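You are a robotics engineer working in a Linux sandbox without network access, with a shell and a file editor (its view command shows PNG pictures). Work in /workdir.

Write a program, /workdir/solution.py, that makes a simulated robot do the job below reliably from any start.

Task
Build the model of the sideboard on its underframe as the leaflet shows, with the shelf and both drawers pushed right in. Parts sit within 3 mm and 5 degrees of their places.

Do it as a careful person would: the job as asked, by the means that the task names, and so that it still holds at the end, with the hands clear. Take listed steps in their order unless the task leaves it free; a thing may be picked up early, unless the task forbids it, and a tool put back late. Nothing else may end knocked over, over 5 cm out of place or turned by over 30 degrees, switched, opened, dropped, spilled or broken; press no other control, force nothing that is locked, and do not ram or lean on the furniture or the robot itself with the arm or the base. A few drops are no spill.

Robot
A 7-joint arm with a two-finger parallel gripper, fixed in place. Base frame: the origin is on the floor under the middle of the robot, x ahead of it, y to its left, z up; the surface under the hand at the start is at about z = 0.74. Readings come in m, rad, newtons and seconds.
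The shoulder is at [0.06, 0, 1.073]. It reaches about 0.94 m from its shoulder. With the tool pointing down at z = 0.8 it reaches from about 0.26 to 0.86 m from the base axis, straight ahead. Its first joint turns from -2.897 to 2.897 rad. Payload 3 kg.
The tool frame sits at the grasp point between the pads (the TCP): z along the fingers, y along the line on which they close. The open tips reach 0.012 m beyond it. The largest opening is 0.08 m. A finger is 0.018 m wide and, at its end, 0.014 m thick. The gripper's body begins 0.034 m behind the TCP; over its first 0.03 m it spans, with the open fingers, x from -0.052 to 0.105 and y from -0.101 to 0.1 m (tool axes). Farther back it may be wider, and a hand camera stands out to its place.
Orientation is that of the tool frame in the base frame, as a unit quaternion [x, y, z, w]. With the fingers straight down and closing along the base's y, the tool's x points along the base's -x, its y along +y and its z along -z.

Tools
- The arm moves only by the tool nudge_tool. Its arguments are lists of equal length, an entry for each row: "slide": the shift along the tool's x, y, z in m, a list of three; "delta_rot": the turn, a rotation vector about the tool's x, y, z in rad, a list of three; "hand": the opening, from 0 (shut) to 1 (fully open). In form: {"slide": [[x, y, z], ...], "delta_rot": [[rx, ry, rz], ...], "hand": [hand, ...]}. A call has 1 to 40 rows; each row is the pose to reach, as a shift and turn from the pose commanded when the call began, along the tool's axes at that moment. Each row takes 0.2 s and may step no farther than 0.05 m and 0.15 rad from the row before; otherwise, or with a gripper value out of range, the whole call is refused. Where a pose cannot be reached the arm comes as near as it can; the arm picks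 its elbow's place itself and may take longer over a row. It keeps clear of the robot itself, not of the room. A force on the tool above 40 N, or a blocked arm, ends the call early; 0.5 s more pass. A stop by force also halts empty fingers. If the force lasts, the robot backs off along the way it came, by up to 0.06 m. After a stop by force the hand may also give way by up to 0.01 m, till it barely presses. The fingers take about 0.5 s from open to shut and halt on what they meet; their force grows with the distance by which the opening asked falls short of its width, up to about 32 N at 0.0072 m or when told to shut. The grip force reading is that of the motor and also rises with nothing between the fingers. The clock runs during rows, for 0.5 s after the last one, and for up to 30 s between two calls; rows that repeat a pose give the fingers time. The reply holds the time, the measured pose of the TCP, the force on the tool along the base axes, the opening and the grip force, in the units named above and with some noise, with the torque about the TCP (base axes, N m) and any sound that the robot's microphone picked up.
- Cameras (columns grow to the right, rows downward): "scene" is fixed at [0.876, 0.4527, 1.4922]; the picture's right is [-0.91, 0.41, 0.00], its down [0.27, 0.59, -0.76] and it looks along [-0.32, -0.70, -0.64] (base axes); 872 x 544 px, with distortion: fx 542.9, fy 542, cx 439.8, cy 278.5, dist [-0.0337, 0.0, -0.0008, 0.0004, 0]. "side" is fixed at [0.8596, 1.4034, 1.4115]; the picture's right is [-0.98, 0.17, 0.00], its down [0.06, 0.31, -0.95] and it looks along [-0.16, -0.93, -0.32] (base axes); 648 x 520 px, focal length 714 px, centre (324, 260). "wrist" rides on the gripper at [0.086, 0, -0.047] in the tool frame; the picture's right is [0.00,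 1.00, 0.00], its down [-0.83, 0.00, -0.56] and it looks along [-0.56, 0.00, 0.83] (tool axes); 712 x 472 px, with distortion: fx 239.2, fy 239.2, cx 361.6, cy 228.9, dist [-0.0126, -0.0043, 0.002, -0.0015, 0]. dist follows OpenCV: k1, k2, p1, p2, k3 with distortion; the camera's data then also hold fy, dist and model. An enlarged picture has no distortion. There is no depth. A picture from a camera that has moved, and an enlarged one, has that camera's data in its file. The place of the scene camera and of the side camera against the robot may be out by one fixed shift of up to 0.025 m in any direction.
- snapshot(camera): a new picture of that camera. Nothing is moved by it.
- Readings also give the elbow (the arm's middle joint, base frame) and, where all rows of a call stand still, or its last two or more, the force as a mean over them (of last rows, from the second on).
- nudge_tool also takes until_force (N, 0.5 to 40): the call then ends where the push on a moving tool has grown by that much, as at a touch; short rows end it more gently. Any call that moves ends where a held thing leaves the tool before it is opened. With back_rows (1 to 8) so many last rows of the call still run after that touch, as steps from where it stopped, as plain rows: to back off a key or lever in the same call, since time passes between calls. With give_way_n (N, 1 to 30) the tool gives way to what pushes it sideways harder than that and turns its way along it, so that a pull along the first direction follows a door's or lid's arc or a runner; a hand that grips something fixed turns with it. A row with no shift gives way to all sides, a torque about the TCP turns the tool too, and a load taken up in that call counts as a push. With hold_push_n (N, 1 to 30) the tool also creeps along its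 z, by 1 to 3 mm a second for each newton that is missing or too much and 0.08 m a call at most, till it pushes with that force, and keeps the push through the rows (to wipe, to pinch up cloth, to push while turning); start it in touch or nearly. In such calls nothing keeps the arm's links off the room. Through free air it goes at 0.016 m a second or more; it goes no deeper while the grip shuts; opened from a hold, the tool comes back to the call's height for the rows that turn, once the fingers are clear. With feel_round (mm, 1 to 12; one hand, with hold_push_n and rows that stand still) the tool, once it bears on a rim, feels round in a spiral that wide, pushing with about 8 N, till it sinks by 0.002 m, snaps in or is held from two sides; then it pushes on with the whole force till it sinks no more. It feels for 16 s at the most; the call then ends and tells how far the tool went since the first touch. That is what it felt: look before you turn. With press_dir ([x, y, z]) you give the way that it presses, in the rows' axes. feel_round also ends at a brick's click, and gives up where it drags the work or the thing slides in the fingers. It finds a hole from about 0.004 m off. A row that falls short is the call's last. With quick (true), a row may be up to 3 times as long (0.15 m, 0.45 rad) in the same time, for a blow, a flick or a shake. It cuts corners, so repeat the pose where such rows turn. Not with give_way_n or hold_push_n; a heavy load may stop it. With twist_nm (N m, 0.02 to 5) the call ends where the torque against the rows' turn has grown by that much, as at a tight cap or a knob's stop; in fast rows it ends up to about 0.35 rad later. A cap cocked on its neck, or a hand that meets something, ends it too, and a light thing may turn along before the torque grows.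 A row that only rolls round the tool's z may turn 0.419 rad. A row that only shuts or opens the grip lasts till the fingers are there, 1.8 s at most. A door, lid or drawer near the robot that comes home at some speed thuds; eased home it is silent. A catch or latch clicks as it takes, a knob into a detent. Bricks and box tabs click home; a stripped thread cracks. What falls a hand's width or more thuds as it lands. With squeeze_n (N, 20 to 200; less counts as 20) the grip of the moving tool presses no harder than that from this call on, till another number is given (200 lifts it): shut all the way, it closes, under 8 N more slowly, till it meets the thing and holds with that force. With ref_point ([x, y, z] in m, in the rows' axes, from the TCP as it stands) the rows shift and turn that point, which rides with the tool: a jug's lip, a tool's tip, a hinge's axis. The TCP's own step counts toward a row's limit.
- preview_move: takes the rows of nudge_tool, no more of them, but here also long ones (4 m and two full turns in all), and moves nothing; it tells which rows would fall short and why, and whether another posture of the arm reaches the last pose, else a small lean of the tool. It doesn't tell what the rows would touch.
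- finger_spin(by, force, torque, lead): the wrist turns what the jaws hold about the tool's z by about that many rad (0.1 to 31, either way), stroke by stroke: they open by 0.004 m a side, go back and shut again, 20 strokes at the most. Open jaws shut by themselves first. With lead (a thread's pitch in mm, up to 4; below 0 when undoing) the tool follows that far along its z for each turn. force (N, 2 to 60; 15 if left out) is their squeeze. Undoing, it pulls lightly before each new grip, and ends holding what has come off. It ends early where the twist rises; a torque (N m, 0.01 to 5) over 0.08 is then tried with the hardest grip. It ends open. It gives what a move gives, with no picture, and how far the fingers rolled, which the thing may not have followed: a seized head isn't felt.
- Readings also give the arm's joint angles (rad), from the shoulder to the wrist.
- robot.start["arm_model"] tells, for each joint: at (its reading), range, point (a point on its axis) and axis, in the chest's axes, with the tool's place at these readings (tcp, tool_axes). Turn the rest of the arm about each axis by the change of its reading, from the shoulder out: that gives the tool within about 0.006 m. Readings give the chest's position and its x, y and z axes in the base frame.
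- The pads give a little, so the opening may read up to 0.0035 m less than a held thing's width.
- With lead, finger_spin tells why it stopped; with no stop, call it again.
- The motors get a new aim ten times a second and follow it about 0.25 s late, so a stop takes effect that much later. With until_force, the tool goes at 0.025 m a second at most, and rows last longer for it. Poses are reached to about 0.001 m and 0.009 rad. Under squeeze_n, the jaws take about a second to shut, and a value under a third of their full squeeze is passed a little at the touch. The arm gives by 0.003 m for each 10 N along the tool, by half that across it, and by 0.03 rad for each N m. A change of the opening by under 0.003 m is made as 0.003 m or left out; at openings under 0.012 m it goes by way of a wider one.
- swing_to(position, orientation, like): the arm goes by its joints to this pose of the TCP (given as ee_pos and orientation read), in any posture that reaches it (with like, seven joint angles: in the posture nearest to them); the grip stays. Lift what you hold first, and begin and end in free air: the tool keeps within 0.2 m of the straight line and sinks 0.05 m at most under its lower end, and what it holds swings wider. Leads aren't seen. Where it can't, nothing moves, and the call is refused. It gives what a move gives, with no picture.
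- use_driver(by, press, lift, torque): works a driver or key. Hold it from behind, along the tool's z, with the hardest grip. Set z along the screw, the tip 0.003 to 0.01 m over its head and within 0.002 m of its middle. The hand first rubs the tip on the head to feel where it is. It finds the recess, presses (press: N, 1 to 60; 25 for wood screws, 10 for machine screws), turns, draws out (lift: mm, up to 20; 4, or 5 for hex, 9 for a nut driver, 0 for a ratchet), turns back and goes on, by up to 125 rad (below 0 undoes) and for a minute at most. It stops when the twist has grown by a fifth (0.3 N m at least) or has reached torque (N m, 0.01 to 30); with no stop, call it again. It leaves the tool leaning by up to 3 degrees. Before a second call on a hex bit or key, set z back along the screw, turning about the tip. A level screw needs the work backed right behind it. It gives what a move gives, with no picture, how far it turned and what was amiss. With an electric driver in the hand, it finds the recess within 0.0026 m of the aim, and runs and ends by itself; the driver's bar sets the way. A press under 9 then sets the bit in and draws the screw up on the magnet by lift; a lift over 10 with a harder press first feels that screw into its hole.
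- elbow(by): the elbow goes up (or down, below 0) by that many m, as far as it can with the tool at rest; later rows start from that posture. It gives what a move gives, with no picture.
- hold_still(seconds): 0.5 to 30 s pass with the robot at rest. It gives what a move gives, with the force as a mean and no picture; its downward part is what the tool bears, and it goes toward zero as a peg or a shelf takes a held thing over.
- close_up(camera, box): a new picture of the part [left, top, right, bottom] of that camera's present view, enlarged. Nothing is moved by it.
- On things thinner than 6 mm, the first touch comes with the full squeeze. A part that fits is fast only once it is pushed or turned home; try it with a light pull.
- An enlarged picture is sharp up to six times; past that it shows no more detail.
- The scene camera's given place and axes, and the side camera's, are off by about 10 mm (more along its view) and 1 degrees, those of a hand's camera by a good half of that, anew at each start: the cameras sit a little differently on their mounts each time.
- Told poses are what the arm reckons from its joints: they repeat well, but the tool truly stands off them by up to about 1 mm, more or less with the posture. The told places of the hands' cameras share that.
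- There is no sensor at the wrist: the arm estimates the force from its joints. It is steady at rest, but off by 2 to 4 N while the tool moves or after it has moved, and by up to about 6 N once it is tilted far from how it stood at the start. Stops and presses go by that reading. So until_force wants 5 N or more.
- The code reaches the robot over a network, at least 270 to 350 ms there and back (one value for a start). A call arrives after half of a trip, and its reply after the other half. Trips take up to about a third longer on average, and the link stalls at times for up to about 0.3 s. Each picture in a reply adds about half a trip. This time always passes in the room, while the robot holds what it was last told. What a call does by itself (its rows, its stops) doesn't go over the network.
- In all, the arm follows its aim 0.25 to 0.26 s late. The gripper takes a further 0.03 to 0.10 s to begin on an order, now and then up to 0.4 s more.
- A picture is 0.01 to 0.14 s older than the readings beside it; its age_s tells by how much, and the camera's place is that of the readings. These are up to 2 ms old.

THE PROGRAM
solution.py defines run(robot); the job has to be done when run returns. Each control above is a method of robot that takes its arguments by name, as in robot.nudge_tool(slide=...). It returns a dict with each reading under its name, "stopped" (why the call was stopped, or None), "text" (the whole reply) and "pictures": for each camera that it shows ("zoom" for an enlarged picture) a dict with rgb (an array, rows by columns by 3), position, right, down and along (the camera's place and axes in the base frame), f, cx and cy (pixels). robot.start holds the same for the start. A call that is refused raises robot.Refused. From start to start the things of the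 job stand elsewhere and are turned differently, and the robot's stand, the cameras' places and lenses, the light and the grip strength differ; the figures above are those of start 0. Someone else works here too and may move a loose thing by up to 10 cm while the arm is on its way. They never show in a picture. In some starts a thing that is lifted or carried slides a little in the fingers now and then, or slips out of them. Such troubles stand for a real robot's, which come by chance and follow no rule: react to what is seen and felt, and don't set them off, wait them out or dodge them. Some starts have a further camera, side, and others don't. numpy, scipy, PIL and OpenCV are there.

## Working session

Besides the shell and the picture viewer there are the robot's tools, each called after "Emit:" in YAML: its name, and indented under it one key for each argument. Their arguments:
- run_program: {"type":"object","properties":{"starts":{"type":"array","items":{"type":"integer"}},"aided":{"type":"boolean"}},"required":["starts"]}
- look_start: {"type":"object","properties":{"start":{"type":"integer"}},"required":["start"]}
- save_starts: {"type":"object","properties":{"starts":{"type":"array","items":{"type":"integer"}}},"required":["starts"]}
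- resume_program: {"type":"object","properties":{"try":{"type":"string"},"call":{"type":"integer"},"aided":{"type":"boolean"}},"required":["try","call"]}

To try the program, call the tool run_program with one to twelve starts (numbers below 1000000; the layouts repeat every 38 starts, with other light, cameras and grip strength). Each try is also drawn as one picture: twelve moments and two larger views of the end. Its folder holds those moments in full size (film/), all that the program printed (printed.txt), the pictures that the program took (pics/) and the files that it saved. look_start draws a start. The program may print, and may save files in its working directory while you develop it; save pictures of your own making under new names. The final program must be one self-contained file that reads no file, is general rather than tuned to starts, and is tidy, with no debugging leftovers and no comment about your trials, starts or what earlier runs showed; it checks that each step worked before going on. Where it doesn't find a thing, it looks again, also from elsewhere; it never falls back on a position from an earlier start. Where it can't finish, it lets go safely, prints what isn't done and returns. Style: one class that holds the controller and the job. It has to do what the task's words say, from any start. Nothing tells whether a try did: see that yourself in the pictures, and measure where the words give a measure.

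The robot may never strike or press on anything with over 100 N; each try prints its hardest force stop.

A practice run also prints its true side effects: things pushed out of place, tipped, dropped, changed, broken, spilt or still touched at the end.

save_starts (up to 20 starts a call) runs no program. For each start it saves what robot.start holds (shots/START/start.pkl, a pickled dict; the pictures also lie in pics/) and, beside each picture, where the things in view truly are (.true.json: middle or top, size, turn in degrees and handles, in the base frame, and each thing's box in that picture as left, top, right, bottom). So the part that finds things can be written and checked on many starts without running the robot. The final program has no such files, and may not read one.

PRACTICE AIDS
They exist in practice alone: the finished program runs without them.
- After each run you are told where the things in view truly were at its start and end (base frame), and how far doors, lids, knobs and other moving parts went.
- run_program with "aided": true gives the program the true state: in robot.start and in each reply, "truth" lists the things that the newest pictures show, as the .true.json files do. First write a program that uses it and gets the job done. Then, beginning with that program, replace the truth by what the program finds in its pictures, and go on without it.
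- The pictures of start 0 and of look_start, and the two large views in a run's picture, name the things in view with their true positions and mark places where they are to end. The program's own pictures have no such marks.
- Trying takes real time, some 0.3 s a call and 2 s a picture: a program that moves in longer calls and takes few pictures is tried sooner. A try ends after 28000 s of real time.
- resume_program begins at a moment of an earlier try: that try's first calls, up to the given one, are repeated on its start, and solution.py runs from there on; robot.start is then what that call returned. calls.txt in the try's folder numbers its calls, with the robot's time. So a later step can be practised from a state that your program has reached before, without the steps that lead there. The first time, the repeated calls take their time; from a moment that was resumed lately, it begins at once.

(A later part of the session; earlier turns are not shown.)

View /workdir/v/a.png

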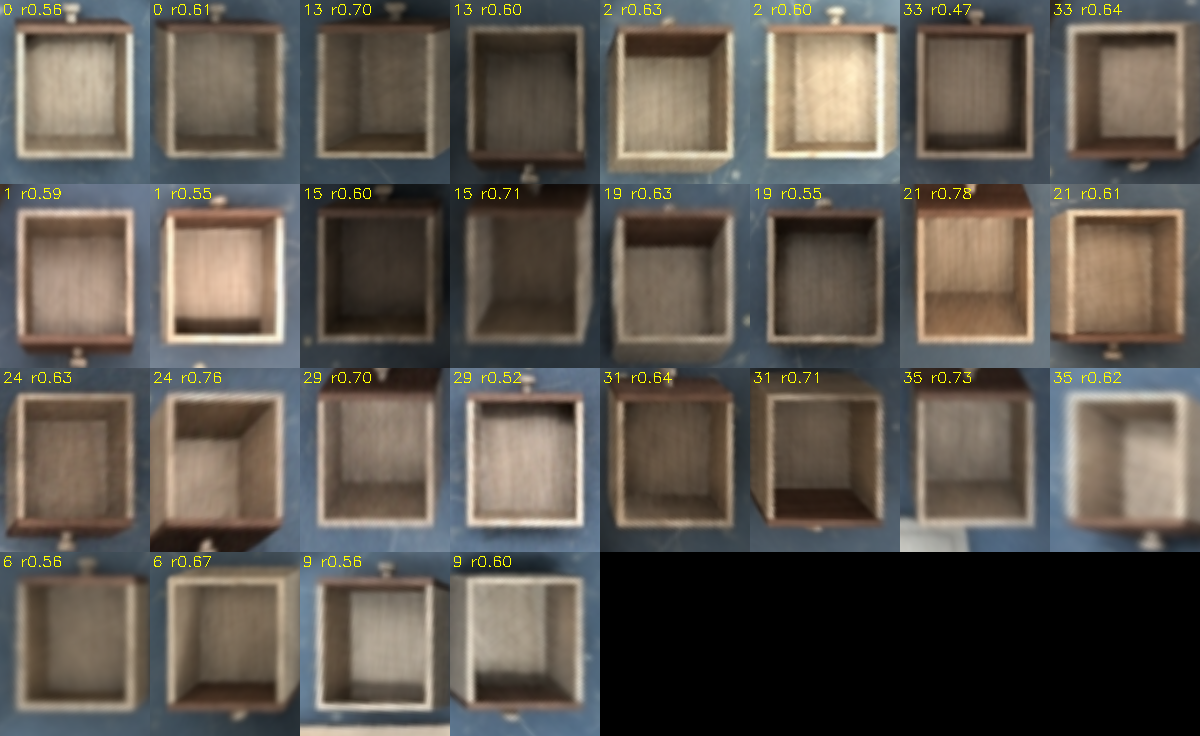

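```bash
cd /workdir && ls && wc -l src/* && cat build.py && cat src/10_geom.py src/15_arm.py src/20_shapes.py src/25_kit.py
```

```text
build.py
calan.pkl
cals.pkl
dev.py
dim.py
ik.py
layouts.pkl
mont.py
old
pics
q.py
q2.py
q3.py
runs
shots
solution.py
src
start0
t_cal.py
t_find.py
truth.py
v
x
   56 src/10_geom.py
   68 src/15_arm.py
   98 src/20_shapes.py
   48 src/25_kit.py
  151 src/30_vision.py
  161 src/35_find.py
  209 src/50_robot.py
  126 src/60_handle.py
   77 src/90_dev.py
  994 total
import sys,glob,os
src=''.join(open(f).read() for f in sorted(glob.glob('/workdir/src/[0-8]*.py')))
if sys.argv[1]=='final':
    src=''.join(l for l in src.splitlines(True) if '#DEV' not in l).rstrip()+'\n'
else:
    src+='\n'+open('/workdir/src/90_dev.py').read()+'\n'+open(sys.argv[1]).read()
compile(src,'solution.py','exec'); open('/workdir/solution.py','w').write(src)
import itertools
from types import SimpleNamespace

import cv2
import numpy as np
from scipy import fft
from scipy.ndimage import gaussian_filter
from scipy.optimize import least_squares
from scipy.spatial.transform import Rotation

MM = 0.001
EYE = np.eye(4)


# ---------------------------------------------------------------- poses (4 x 4 matrices)

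def pose(position=(0, 0, 0), turn=(0, 0, 0)):
    """A pose from a position and a rotation vector or matrix."""
    turn = np.asarray(turn, float)
    result = np.eye(4)
    result[:3, :3] = turn if turn.ndim == 2 else Rotation.from_rotvec(turn).as_matrix()
    result[:3, 3] = position
    return result


def flat(x, y, z=0.0, yaw=0.0):
    return pose((x, y, z), (0, 0, yaw))


def inv(a):
    return pose(-a[:3, :3].T @ a[:3, 3], a[:3, :3].T)


def apply(a, points):
    return np.asarray(points, float) @ a[:3, :3].T + a[:3, 3]


def shifted(a, by):
    return pose(a[:3, 3] + by, a[:3, :3])


def rotvec(a):
    return Rotation.from_matrix(a[:3, :3]).as_rotvec()


def yaw_of(a):
    return np.arctan2(a[1, 0], a[0, 0])


def wrap(angle):
    return (angle + np.pi) % (2 * np.pi) - np.pi


def norm(v, axis=-1):
    return np.linalg.norm(v, axis=axis)

# ---------------------------------------------------------------- the arm and its hand

SHOULDER = np.array([0.06, 0.0, 1.073])
DOWN = np.diag([-1.0, 1.0, -1.0])
UP = np.array([0.0, 0.0, 1.0])
CAMERA_MOUNT = pose((0.0858, 0.0, -0.0479), Rotation.from_euler("zy", (np.pi / 2, -0.5974)).as_matrix())
TABLE_HEIGHT = 0.74
WIDEST = 0.08
ROW_SHIFT, ROW_TURN, ROWS = 0.045, 0.14, 40
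TWIST_LIMITS = (-2.07, 3.64)
ARM_LENGTH = 0.7194


def to_polar(tool):
    """Bearing and distance from the shoulder, height, twist of the hand and its lean."""
    x, y = tool[:2, 3] - SHOULDER[:2]
    bearing = np.arctan2(y, x)
    turn = flat(0, 0, 0, -bearing)[:3, :3] @ tool[:3, :3]
    axis = np.cross(-UP, turn[:, 2])
    lean = axis / max(norm(axis), 1e-9) * np.arctan2(norm(axis), -turn[2, 2])
    middle = np.mean(TWIST_LIMITS)
    twist = middle + wrap(yaw_of(pose(turn=-lean)[:3, :3] @ turn @ DOWN) - middle)
    return np.array([bearing, np.hypot(x, y), tool[2, 3], twist, lean[0], lean[1]])


def from_polar(bearing, radius, height, twist=0.0, lean_x=0.0, lean_y=0.0):
    """The tool pose; with no twist and lean it points down, its camera toward the robot."""
    return (flat(*SHOULDER[:2], 0, bearing) @ pose((radius, 0, height), (lean_x, lean_y, 0))
            @ flat(0, 0, 0, twist) @ pose(turn=DOWN))


def stretch(tool):
    """How far the wrist is from the shoulder at this tool pose."""
    to_hand = tool[:3, 3] - 0.207 * tool[:3, 2] - SHOULDER
    along = to_hand @ tool[:3, 2]
    return np.hypot(along, np.sqrt(to_hand @ to_hand - along ** 2) - 0.088)


def rows_between(start, end, shift=ROW_SHIFT, turn=ROW_TURN):
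    """Poses on the straight way from start to end."""
    way, spin = end[:3, 3] - start[:3, 3], rotvec(inv(start) @ end)
    count = int(np.ceil(max(norm(way) / shift, norm(spin) / turn, 1e-6)))
    return [shifted(start @ pose(turn=spin * part), way * part) for part in np.arange(1, count + 1) / count]


def rows_around(start, end):
    """Poses on the way round the robot from one set of polar values to another."""
    change = np.abs(end - start)
    way = np.hypot(change[0] * max(start[1], end[1]), norm(change[1:3]))
    spin = np.hypot(abs((end - start)[[0, 3]].sum()), norm(change[4:])) + change[0] * max(norm(start[4:]), norm(end[4:]))
    count = int(np.ceil(max(way / ROW_SHIFT, spin / ROW_TURN, 1e-6)))
    return [from_polar(*(start + (end - start) * part)) for part in np.arange(1, count + 1) / count]


def hand_boxes(opening):
    """Boxes round the fingers, the body, the camera and the wrist, in the tool frame."""
    half = opening / MM / 2
    fingers = [box(width, (side * half, side * (half + thickness)), span) for side in (-1, 1)
               for width, thickness, span in ((18, 14, (-8, 12)), (21, 20, (-20, -8)), (21, 27, (-34, -20)))]
    return np.array(fingers + [box(63, 202, (-100, -34)), box((-52, -30), 60, (-105, -55)),
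                               box((30, 105), 30, (-85, -34)), box(96, 96, (-260, -100))])


def grip_at(x, y, z, yaw=0.0, lean=0.0):
    """A tool pose in a part's frame (mm): with no yaw it closes along y, its camera toward -x."""
    return flat(x * MM, y * MM, z * MM, yaw) @ pose(turn=DOWN) @ pose(turn=(0, lean, 0))



# ---------------------------------------------------------------- shapes

def box(x, y, z):
    """A box from its spans in mm; a single number is a span about zero."""
    spans = [(-s / 2, s / 2) if np.isscalar(s) else sorted(s) for s in (x, y, z)]
    return np.array(spans, float).T * MM


def about(middle, size):
    return middle - size / 2, middle + size / 2


def make_shape(solids, cuts=(), rings=()):
    """Points on the edges of a solid made of boxes, and boxes that fill it."""
    ticks = [np.unique(np.round([b[:, k] for b in list(solids) + list(cuts)], 6)) for k in range(3)]
    middles = np.stack(np.meshgrid(*[(t[1:] + t[:-1]) / 2 for t in ticks], indexing="ij"), -1)
    full = np.zeros(middles.shape[:3], bool)
    for boxes, value in ((solids, True), (cuts, False)):
        for low, high in boxes:
            full[((middles > low) & (middles < high)).all(-1)] = value
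    padded = np.pad(full, 1)
    points, along, outward, weight = [], [], [], []
    for axis in range(3):
        a, b = (axis + 1) % 3, (axis + 2) % 3
        cells = padded.transpose(a, b, axis).astype(int)
        for i, j in np.ndindex(len(ticks[a]), len(ticks[b])):
            around = cells[i:i + 2, j:j + 2].reshape(4, -1)
            sides = np.array([[1, 1, -1, -1], [1, -1, 1, -1]]) @ around * (around.sum(0) % 2)
            begin = 0
            for side, run in itertools.groupby(map(tuple, sides.T)):
                end = begin + len(list(run))
                if any(side):
                    low, high = ticks[axis][begin - 1], ticks[axis][end - 1]
                    length = (high - low) / MM
                    count = int(np.ceil(length / (2.0 if length < 30 else 4.0)))
                    inset = min(1.3, length / 2) * MM
                    for value in np.linspace(low + inset, high - inset, count):
                        points.append(np.roll([value, ticks[a][i], ticks[b][j]], axis))
                        along.append(np.eye(3)[axis])
                        outward.append(np.roll([0, *side], axis))
                        weight.append(1.0 if around[:, begin].sum() == 1 else 0.4)
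                begin = end
    for x, y, z, radius in rings:
        for angle in np.linspace(0, 2 * np.pi, 10, endpoint=False):
            c, s = np.cos(angle), np.sin(angle)
            points.append(np.array([x + radius * c, y + radius * s, z]) * MM)
            along.append([-s, c, 0])
            outward.append([0, 0, 1])
            weight.append(1.0)
    boxes = []
    while full.any():
        low = np.argwhere(full)[0]
        high = low + 1
        for axis in range(3):
            while high[axis] < full.shape[axis] and full[tuple(map(slice, low, high + np.eye(3, dtype=int)[axis]))].all():
                high[axis] += 1
        full[tuple(map(slice, low, high))] = False
        boxes.append([[ticks[k][corner[k]] for k in range(3)] for corner in (low, high)])
    return SimpleNamespace(points=np.array(points), along=np.array(along, float), weight=np.array(weight),
                           outward=np.array(outward, float), solids=[(EYE, np.array(boxes))],
                           hull=np.array([[t[0] for t in ticks], [t[-1] for t in ticks]]))


def placed(shape, where):
    """The solids of a shape at a pose."""
    return [(where @ at, boxes) for at, boxes in shape.solids]


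def join(members):
    """One shape from pairs of shape and pose."""
    def turned(name):
        return np.vstack([getattr(shape, name) @ at[:3, :3].T for shape, at in members])
    points = np.vstack([apply(at, shape.points) for shape, at in members])
    return SimpleNamespace(points=points, hull=np.array([points.min(0), points.max(0)]),
                           along=turned("along"), outward=turned("outward"),
                           weight=np.concatenate([shape.weight for shape, _ in members]),
                           solids=[solid for shape, at in members for solid in placed(shape, at)])


def clearance(solids, obstacles, far=0.05):
    """A lower bound of the distance between two sets of solids; below zero they overlap."""
    def unpack(group):
        return (np.vstack([apply(at, boxes.mean(1)) for at, boxes in group]),
                np.vstack([np.repeat(at[None, :3, :3], len(boxes), 0) for at, boxes in group]).transpose(0, 2, 1),
                np.vstack([(boxes[:, 1] - boxes[:, 0]) / 2 for _, boxes in group]))
    (middle_a, axes_a, half_a), (middle_b, axes_b, half_b) = unpack(solids), unpack(obstacles)
    outside = np.abs(np.einsum("abk,bjk->abj", middle_a[:, None] - middle_b, axes_b)) - half_b
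    a, b = np.nonzero(norm(np.maximum(outside, 0)) - norm(half_a)[:, None] < far)
    crossed = np.cross(axes_a[a, :, None], axes_b[b, None]).reshape(-1, 9, 3)
    crossed = np.where(norm(crossed)[..., None] > 1e-3, crossed, UP)
    ways = np.hstack([axes_a[a], axes_b[b], crossed / norm(crossed)[..., None]])
    gaps = np.abs(np.einsum("nwk,nk->nw", ways, middle_a[a] - middle_b[b]))
    for axes, half in ((axes_a[a], half_a[a]), (axes_b[b], half_b[b])):
        gaps -= np.einsum("nwj,nj->nw", np.abs(ways @ axes.transpose(0, 2, 1)), half)
    return min(gaps.max(1).min(initial=far), far) if len(a) else far


# ---------------------------------------------------------------- the kit (mm)
# The model's x runs along it, its y to the back. Plates have their thickness along their own x.

STATIONS = (-163, -78, 0, 78, 163)
BAYS = [(a + b) / 2 for a, b in zip(STATIONS, STATIONS[1:])]
RACK_SLOTS = [-87.5 + 35 * k for k in range(6)]
MORTISES = [box(about(x, 7.7), 16.7, (0, 11)) for x in STATIONS]
UPRIGHT = [box(7, 89.5, (10.5, 96.5))] + [box(7, about(y, 16), (0, 107)) for y in (-22.5, 22.5)]
LEAFLET_SLOPE = pose(turn=(np.pi / 3, 0, 0))
HALF_TURN = flat(0, 0, 0, np.pi)


def rack_shape(slot):
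    return make_shape([box(200, 100, (0, 30))], [box(about(x, slot), 100, (8, 30)) for x in RACK_SLOTS])


SHAPES = {
    "underframe": make_shape([box(300, about(y, 14), (24, 36)) for y in (-22.5, 22.5)]
                             + [box(about(x, 18), 84, (0, 24)) for x in (-135, 135)],
                             rings=[(x, y, 44, 1.8) for x in (-120, 120) for y in (-22.5, 22.5)]),
    "bottom board": make_shape([box(342, 44.6, (0, 11))], MORTISES + [box(319, (13.3, 19.0), (5, 11))],
                               [(x, 0, 11, 3.35) for x in (-120, 120)]),
    "top board": make_shape([box(348, 44.6, (0, 11))], MORTISES),
    "upright": make_shape(UPRIGHT),
    "grooved upright": make_shape(UPRIGHT, [box((-3.5, -1.1), 89.5, (50.5, 56.5))]),
    "wide panel": make_shape([box(5, 76.6, (0, 94))]),
    "narrow panel": make_shape([box(5, 69.5, (0, 94))]),
    "door": make_shape([box(5, 77, (0, 94))]),
    "shelf": make_shape([box(5, 74.4, (0, 80.5))]),
    "drawer": make_shape([box(69.8, 80, (0, 38.7))], [box(61.8, (-35, 36), (3, 38.7))]),
    "upright rack": rack_shape(8.4),
    "panel rack": rack_shape(6.4),
    "leaflet": join([(make_shape([box(420, (6, 306), (-2, 0)), box((8, 191), (30, 80), (0, 0.3))]), LEAFLET_SLOPE)]),
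}
# Heights of the edges by which a thing is found from above.
LEVELS = {"underframe": (36,), "bottom board": (11,), "top board": (11,), "drawer": (38.7,), "upright rack": (30, 104.5, 115),
          "panel rack": (30, 102), "leaflet": (5, 26, 69, 265)}
RACK_CONTENTS = {
    "upright rack": ["grooved upright"] * 2 + ["upright"] * 3 + ["shelf"],
    "panel rack": ["door", "door", "wide panel", "narrow panel", "narrow panel", "wide panel"],
}


def in_slot(index):
    """Where a plate stands in a rack."""
    return flat(RACK_SLOTS[index] * MM, 0, 8 * MM)
```

```bash
cd /workdir && cat src/30_vision.py src/35_find.py
```

```text
# ---------------------------------------------------------------- pictures

EDGE_CONTRAST = 0.07
PIXEL_NOISE = 1.0


def project(view, points):
    """Pixels of base-frame points; points behind the camera land far outside."""
    local = (points - view.pose[:3, 3]) @ view.pose[:3, :3]
    depth = np.maximum(local[..., 2], 1e-3)
    x, y = local[..., 0] / depth, local[..., 1] / depth
    r2 = x * x + y * y
    k1, k2, p1, p2 = view.dist[:4]
    gain = np.where(r2 < 3.6, 1 + k1 * r2 + k2 * r2 * r2, 50.0)
    u = x * gain + 2 * p1 * x * y + p2 * (r2 + 2 * x * x)
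    v = y * gain + p1 * (r2 + 2 * y * y) + 2 * p2 * x * y
    return np.stack([view.fx * u + view.cx, view.fy * v + view.cy], -1)


def in_picture(view, pixels, margin=3):
    rows, cols = view.image.shape[:2]
    return ((pixels[..., 0] > margin) & (pixels[..., 0] < cols - 1 - margin)
            & (pixels[..., 1] > margin) & (pixels[..., 1] < rows - 1 - margin))


def sample(image, pixels):
    grid = pixels.reshape(len(pixels), -1, 2).astype(np.float32)
    values = cv2.remap(image, grid, None, cv2.INTER_LINEAR, borderMode=cv2.BORDER_REPLICATE)
    return values.reshape(pixels.shape[:-1] + image.shape[2:])


def hidden(eye, points, solids, margin=0.0):
    """Which points do the solids, pairs of pose and boxes, hide from the eye?"""
    result = np.zeros(len(points), bool)
    for where, boxes in solids:
        origin = (eye - where[:3, 3]) @ where[:3, :3]
        rays = (points - eye) @ where[:3, :3]
        rays[np.abs(rays) < 1e-9] = 1e-9
        grown = boxes + np.array([[-margin], [margin]])
        hull = np.array([[grown[:, 0].min(0), grown[:, 1].max(0)]])
        chosen = np.flatnonzero(~result)
        for group in (hull, grown):
            t = (group[None] - origin) / rays[chosen, None, None]
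            enter, leave = t.min(2).max(2), t.max(2).min(2)
            chosen = chosen[((enter < leave) & (enter < 1) & (leave > 0)).any(1)]
        result[chosen] = True
    return result


def visible_edges(view, shape, where, others):
    """The edge points of a shape that this view shows."""
    points = apply(where, shape.points)
    index = np.flatnonzero(in_picture(view, project(view, points)))
    eye = view.pose[:3, 3]
    lifted = apply(where, shape.points[index] + 0.1 * MM * shape.outward[index])
    index = index[~hidden(eye, lifted, placed(shape, where))]
    index = index[~hidden(eye, points[index], view.hand)]
    return index[~hidden(eye, points[index], others, -0.2 * MM)]


def edge_profiles(view, shape, where, index, reach, taps):
    """Edge strength across each edge point, and how its pixel offset follows the pose.

    The pose changes by a shift and a turn along the shape's own axes.
    """
    points, along = shape.points[index], shape.along[index]
    probes = np.stack([points, points + MM * along] + [points + MM * e for e in np.eye(3)])
    pixels = project(view, apply(where, probes))
    tangent = pixels[1] - pixels[0]
    normal = tangent[:, ::-1] * (1, -1) / (norm(tangent)[:, None] + 1e-9)
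    slope = np.einsum("knj,nj->nk", pixels[2:] - pixels[0], normal) / MM
    jacobian = np.hstack([slope, np.cross(points, slope)])
    step = np.maximum(reach(jacobian) / taps, 0.6)
    across = np.arange(-taps - 2, taps + 3)[None, None, :, None] * (step[:, None] * normal)[:, None, None]
    lengthwise = np.linspace(-0.8, 0.8, 5)[None, :, None, None] * tangent[:, None, None]
    colour = sample(view.image, pixels[0][:, None, None] + lengthwise + across).mean(1)
    level = cv2.blur(colour.mean(2), (7, 1))[:, 1:-1]
    strength = norm(colour[:, 2:] - colour[:, :-2]) / (level + 25)
    strength *= (norm(tangent) > 0.35 * norm(slope) * MM)[:, None]
    return strength, jacobian, step


def edge_peaks(strength):
    """Clearness (0 to 1) and exact place of each peak of the profiles."""
    left, mid, right = strength[:, :-2], strength[:, 1:-1], strength[:, 2:]
    peak = (mid > left) & (mid >= right)
    clear = peak * mid ** 2 / (mid ** 2 + EDGE_CONTRAST ** 2)
    place = np.where(peak, 0.5 * (right - left) / np.maximum(2 * mid - left - right, 1e-9), 0)
    return clear, place + np.arange(mid.shape[1]) - mid.shape[1] // 2


def search_pose(views, shape, where, others, ranges, cells=6):
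    """The pose on a grid of the given half ranges whose edges the pictures support best."""
    ranges = np.asarray(ranges, float)
    axes = [np.linspace(-r, r, 2 * cells + 1) if r else [0.0] for r in ranges]
    grid = np.array(list(itertools.product(*axes)))
    score = np.zeros(len(grid))
    taps = 4 * cells
    for view in views:
        index = visible_edges(view, shape, where, others)
        index = index[::1 + len(index) // 400]
        if not len(index):
            continue
        strength, jacobian, step = edge_profiles(view, shape, where, index, lambda j: np.abs(j) @ ranges, taps)
        clear = edge_peaks(strength)[0].astype(np.float32)
        clear = cv2.GaussianBlur(cv2.dilate(clear, np.ones((1, 3))), (5, 1), 1.0)
        place = np.rint((jacobian / step[:, None]) @ grid.T).astype(int) + taps
        score += shape.weight[index] @ np.take_along_axis(clear, np.clip(place, 0, 2 * taps), 1)
    score *= 1 - 0.01 * ((grid / np.maximum(ranges, 1e-9)) ** 2).sum(1)
    best = grid[np.argmax(score)]
    return where @ pose(best[:3], best[3:])


def fit_pose(views, shape, where, others, spread, expected=None):
    """Refine a pose till the shape's edges lie on those in the pictures.

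    spread is how far each freedom is likely to be from the expected pose. The result tells
    the pose, the share of edges that were met and the uncertainty left in each freedom.
    """
    spread = np.maximum(spread, 1e-7)
    expected = where if expected is None else expected
    seen = [(view, visible_edges(view, shape, where, others)) for view in views]
    seen = [(view, index) for view, index in seen if len(index)]
    result = SimpleNamespace(pose=where, support=0.0, count=0, doubt=spread)
    if not seen:
        return result
    weight = np.concatenate([shape.weight[index] for _, index in seen])
    for width in (3.0, 2.0, 1.3, 1.0):
        parts = [edge_profiles(view, shape, where, index, lambda j: np.full(len(j), 7.0), 7) for view, index in seen]
        strength, jacobian, _ = (np.concatenate(p) for p in zip(*parts))
        clear, place = edge_peaks(strength)
        off = inv(expected) @ where
        off = np.r_[off[:3, 3], rotvec(off)]
        change = np.zeros(6)
        rows = np.arange(len(clear))
        for _ in range(4):
            miss = place - (jacobian @ change)[:, None]
            trust = clear * np.exp(-0.5 * (miss / width) ** 2)
            pick = trust.argmax(1)
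            trust = trust[rows, pick] * weight / PIXEL_NOISE ** 2
            normal = (jacobian.T * trust) @ jacobian + np.diag(spread ** -2.0)
            change = np.linalg.solve(normal, jacobian.T @ (trust * place[rows, pick]) - off / spread ** 2)
        where = where @ pose(change[:3], change[3:])
    met = clear[rows, pick] * (np.abs(miss[rows, pick]) < 1.2)
    result.pose, result.count = where, len(met)
    result.support = float(met @ weight / weight.sum())
    result.doubt = np.sqrt(np.diag(np.linalg.inv(normal)))
    result.detail = (seen, place[rows, pick], jacobian, trust)  #DEV
    return result

def make_view(picture, opening, correction):
    """A picture of the wrist camera, with the tool's pose and what the hand hides."""
    axes = np.stack([picture["right"], picture["down"], picture["along"]], 1)
    told = pose(picture["position"], Rotation.from_matrix(axes).as_matrix())
    tool = told @ inv(CAMERA_MOUNT)
    return SimpleNamespace(image=cv2.GaussianBlur(picture["rgb"].astype(np.float32), (0, 0), 0.6),
                           told=told, pose=told @ correction, tool=tool, hand=[(tool, hand_boxes(opening)[:7])],
                           fx=picture["f"], fy=picture.get("fy", picture["f"]), cx=picture["cx"], cy=picture["cy"],
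                           dist=np.array(picture.get("dist", np.zeros(5)), float))


def rays_of(view, pixels):
    """Directions in the camera's frame, one unit deep, of these pixels."""
    matrix = np.array([[view.fx, 0, view.cx], [0, view.fy, view.cy], [0, 0, 1]])
    plane = cv2.undistortPointsIter(np.asarray(pixels, float).reshape(-1, 1, 2), matrix, view.dist, None, None, (3, 30, 1e-9))
    return np.c_[plane[:, 0], np.ones(len(plane))]


def level_grid(middle, reach, cell, height):
    """A square of points at one height; the first index runs along x, the second along y."""
    ticks = np.arange(-reach, reach, cell)
    return np.stack(np.meshgrid(middle[0] + ticks, middle[1] + ticks, [height], indexing="ij"), -1)[:, :, 0].astype(np.float32)


def top_view(view, grid):
    """The picture as if all that it shows lay on the grid, and where that is in sight."""
    rows, cols = view.image.shape[:2]
    coarse = np.stack(np.meshgrid(np.arange(4, cols, 8), np.arange(4, rows, 8)), -1)
    covered = hidden(view.pose[:3, 3], apply(view.pose, 0.2 * rays_of(view, coarse)), view.hand, 2 * MM)
    covered = cv2.resize(covered.reshape(coarse.shape[:2]).astype(np.float32), (cols, rows))
    pixels = project(view, grid).astype(np.float32)
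    return sample(view.image, pixels), in_picture(view, pixels) & (sample(covered, pixels) < 0.1)


def blueness(colour):
    return np.log((colour[..., 2] + 12) / (colour[..., 0] + 12))


def match_specks(views, middle, height, search):
    """Marks on the table top that several views show: their number, the view's and the pixel."""
    cell, half = 1.25 * MM, 12
    grid = level_grid(middle, 0.55, cell, height)
    steps = int(search / cell)
    tops = [top_view(view, grid) for view in views]
    table = np.percentile(np.concatenate([blueness(image)[seen][::50] for image, seen in tops]), 85)
    maps = []
    for view, (image, seen) in zip(views, tops):
        bare = (blueness(cv2.blur(image, (5, 5))) > table - 0.3).astype(np.uint8)
        bare = cv2.morphologyEx(bare, cv2.MORPH_CLOSE, np.ones((7, 7)))
        bare &= seen & (norm(grid[..., :2] - view.pose[:2, 3]) < 1.1 * (view.pose[2, 3] - height))
        grey = np.log(image.mean(-1) + 10)
        maps.append((cv2.GaussianBlur(grey, (0, 0), 1) - cv2.GaussianBlur(grey, (0, 0), 4), cv2.erode(bare, np.ones((2 * half + 3,) * 2))))
    border = half + steps + 1
    unused = np.pad(np.ones(np.array(grid.shape[:2]) - 2 * border, np.uint8), border)
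    found, number = [], 0
    for marks, bare in maps:
        corners = cv2.goodFeaturesToTrack(marks, 70, 0.05, 14, mask=bare & unused, blockSize=9)
        for j, i in ([] if corners is None else corners[:, 0].astype(int)):
            unused[i - half:i + half, j - half:j + half] = 0
            patch = marks[i - half:i + half + 1, j - half:j + half + 1]
            sightings = []
            for index, (other, other_bare) in enumerate(maps):
                if other_bare[i, j]:
                    window = other[i - half - steps:i + half + steps + 1, j - half - steps:j + half + steps + 1]
                    peak = best_match(cv2.matchTemplate(window, patch, cv2.TM_CCOEFF_NORMED))
                    if peak is not None:
                        sightings.append((number, index, *project(views[index], grid[i, j] + np.r_[peak - steps, 0] * cell)))
            if len(sightings) > 1:
                found, number = found + sightings, number + 1
    return np.array(found).reshape(-1, 4)


def best_match(scores):
    """Row and column of a clear, round peak, to a fraction of a cell."""
    _, top, _, (j, i) = cv2.minMaxLoc(scores)
    if top < 0.72 or not (0 < i < len(scores) - 1 and 0 < j < len(scores) - 1):
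        return None
    s = scores[i - 1:i + 2, j - 1:j + 2]
    mixed = (s[0, 0] + s[2, 2] - s[0, 2] - s[2, 0]) / 4
    curve = np.array([[s[0, 1] - 2 * top + s[2, 1], mixed], [mixed, s[1, 0] - 2 * top + s[1, 2]]])
    if np.linalg.eigvalsh(curve)[1] > -0.03:
        return None
    return (i, j) - np.linalg.solve(curve, [(s[2, 1] - s[0, 1]) / 2, (s[1, 2] - s[1, 0]) / 2])


def calibrate(views, middle):
    """How the wrist camera sits on its mount, the table's height and the number of marks that agree.

    The answer is the one with which all views put each mark of the table top at the same place.
    """
    values = np.r_[np.zeros(6), TABLE_HEIGHT]
    told = np.array([view.told for view in views])
    agreeing = 0
    for search in (28 * MM, 6 * MM, 3 * MM):
        found = match_specks(views, middle, values[6], search)
        if len(found) < 30:
            break
        mark, index = found[:, :2].T.astype(int)
        rays = rays_of(views[0], found[:, 2:])

        def misses(trial):
            cameras = (told @ pose(trial[:3], trial[3:6]))[index]
            way = np.einsum("nij,nj->ni", cameras[:, :3, :3], rays)
            above = cameras[:, 2, 3:] - trial[6]
            spots = cameras[:, :2, 3] - way[:, :2] * above / way[:, 2:]
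            means = np.stack([np.bincount(mark, column) for column in spots.T], 1) / np.bincount(mark)[:, None]
            return np.r_[((spots - means[mark]) * 0.3 / above).ravel(), np.full(60, trial[6] - TABLE_HEIGHT)] / MM

        for scale in (search / MM / 6, 0.4):
            values = least_squares(misses, values, loss="cauchy", f_scale=scale, x_scale=MM).x
        agreeing = int((np.abs(misses(values)[:2 * len(mark)]) < 0.5).sum() // 2)
        for view in views:
            view.pose = view.told @ pose(values[:3], values[3:6])
    return pose(values[:3], values[3:6]), values[6], agreeing


def level_edges(views, grid):
    """The edges that the views agree on at the grid's height, as complex numbers of twice their angle."""
    total, count = np.zeros(grid.shape[:2], np.complex64), np.full(grid.shape[:2], 0.6, np.float32)
    for view in views:
        image, seen = top_view(view, grid)
        along_x, along_y = cv2.Sobel(image, -1, 0, 1) / 4, cv2.Sobel(image, -1, 1, 0) / 4
        edges = ((along_x + 1j * along_y) ** 2).sum(-1)
        faint = (2 * EDGE_CONTRAST * (cv2.blur(image.mean(-1), (5, 5)) + 25)) ** 2
        weight = seen / (1 + (norm(grid - view.pose[:3, 3]) / 0.6) ** 4)
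        total += weight * edges / (np.abs(edges) + faint)
        count += weight
    return gaussian_filter(total / count, 0.8)


def likely_poses(views, shape, base, levels, middle, reach, turn, count=10):
    """Poses that differ from base by a shift and a turn on the table and suit the edges at these levels."""
    points, along = apply(base, shape.points) - [*base[:2, 3], 0], shape.along @ base[:3, :3].T
    radius = norm(points[:, :2]).max()
    cell = max(2 * MM, radius / 70)
    layers = []
    for level in levels:
        grid = level_grid(middle, (fft.next_fast_len(int(2 * (reach + radius) / cell)) - 0.5) * cell / 2, cell, level)
        chosen = (np.abs(points[:, 2] - level) < 4 * MM) & (np.abs(along[:, 2]) < 0.9)
        layers.append((fft.fft2(level_edges(views, grid)), points[chosen, 0] + 1j * points[chosen, 1],
                       -np.exp(2j * np.arctan2(along[chosen, 1], along[chosen, 0]))))
    best, best_yaw = np.full(grid.shape[:2], -np.inf), np.zeros(grid.shape[:2])
    for yaw in np.arange(0, turn, min(2.5 * cell / radius, 0.08)):
        spectrum = 0
        for edges, spots, angles in layers:
            pattern = np.zeros(edges.shape, np.complex64)
            cells = spots * np.exp(1j * yaw) / cell
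            np.add.at(pattern, (np.rint(cells.real).astype(int), np.rint(cells.imag).astype(int)), angles * np.exp(2j * yaw))
            spectrum = spectrum + edges * fft.fft2(pattern).conj()
        score = fft.ifft2(spectrum).real
        best_yaw[score > best] = yaw
        best = np.maximum(best, score)
    best[norm(grid[..., :2] - middle[:2]) > reach] = -np.inf
    poses = []
    for _ in range(count):
        peak = np.unravel_index(best.argmax(), best.shape)
        poses.append(flat(*grid[peak][:2], 0, best_yaw[peak]) @ shifted(base, [*-base[:2, 3], 0]))
        best[norm(grid[..., :2] - grid[peak][:2]) < radius / 6] = -np.inf
    return poses
```

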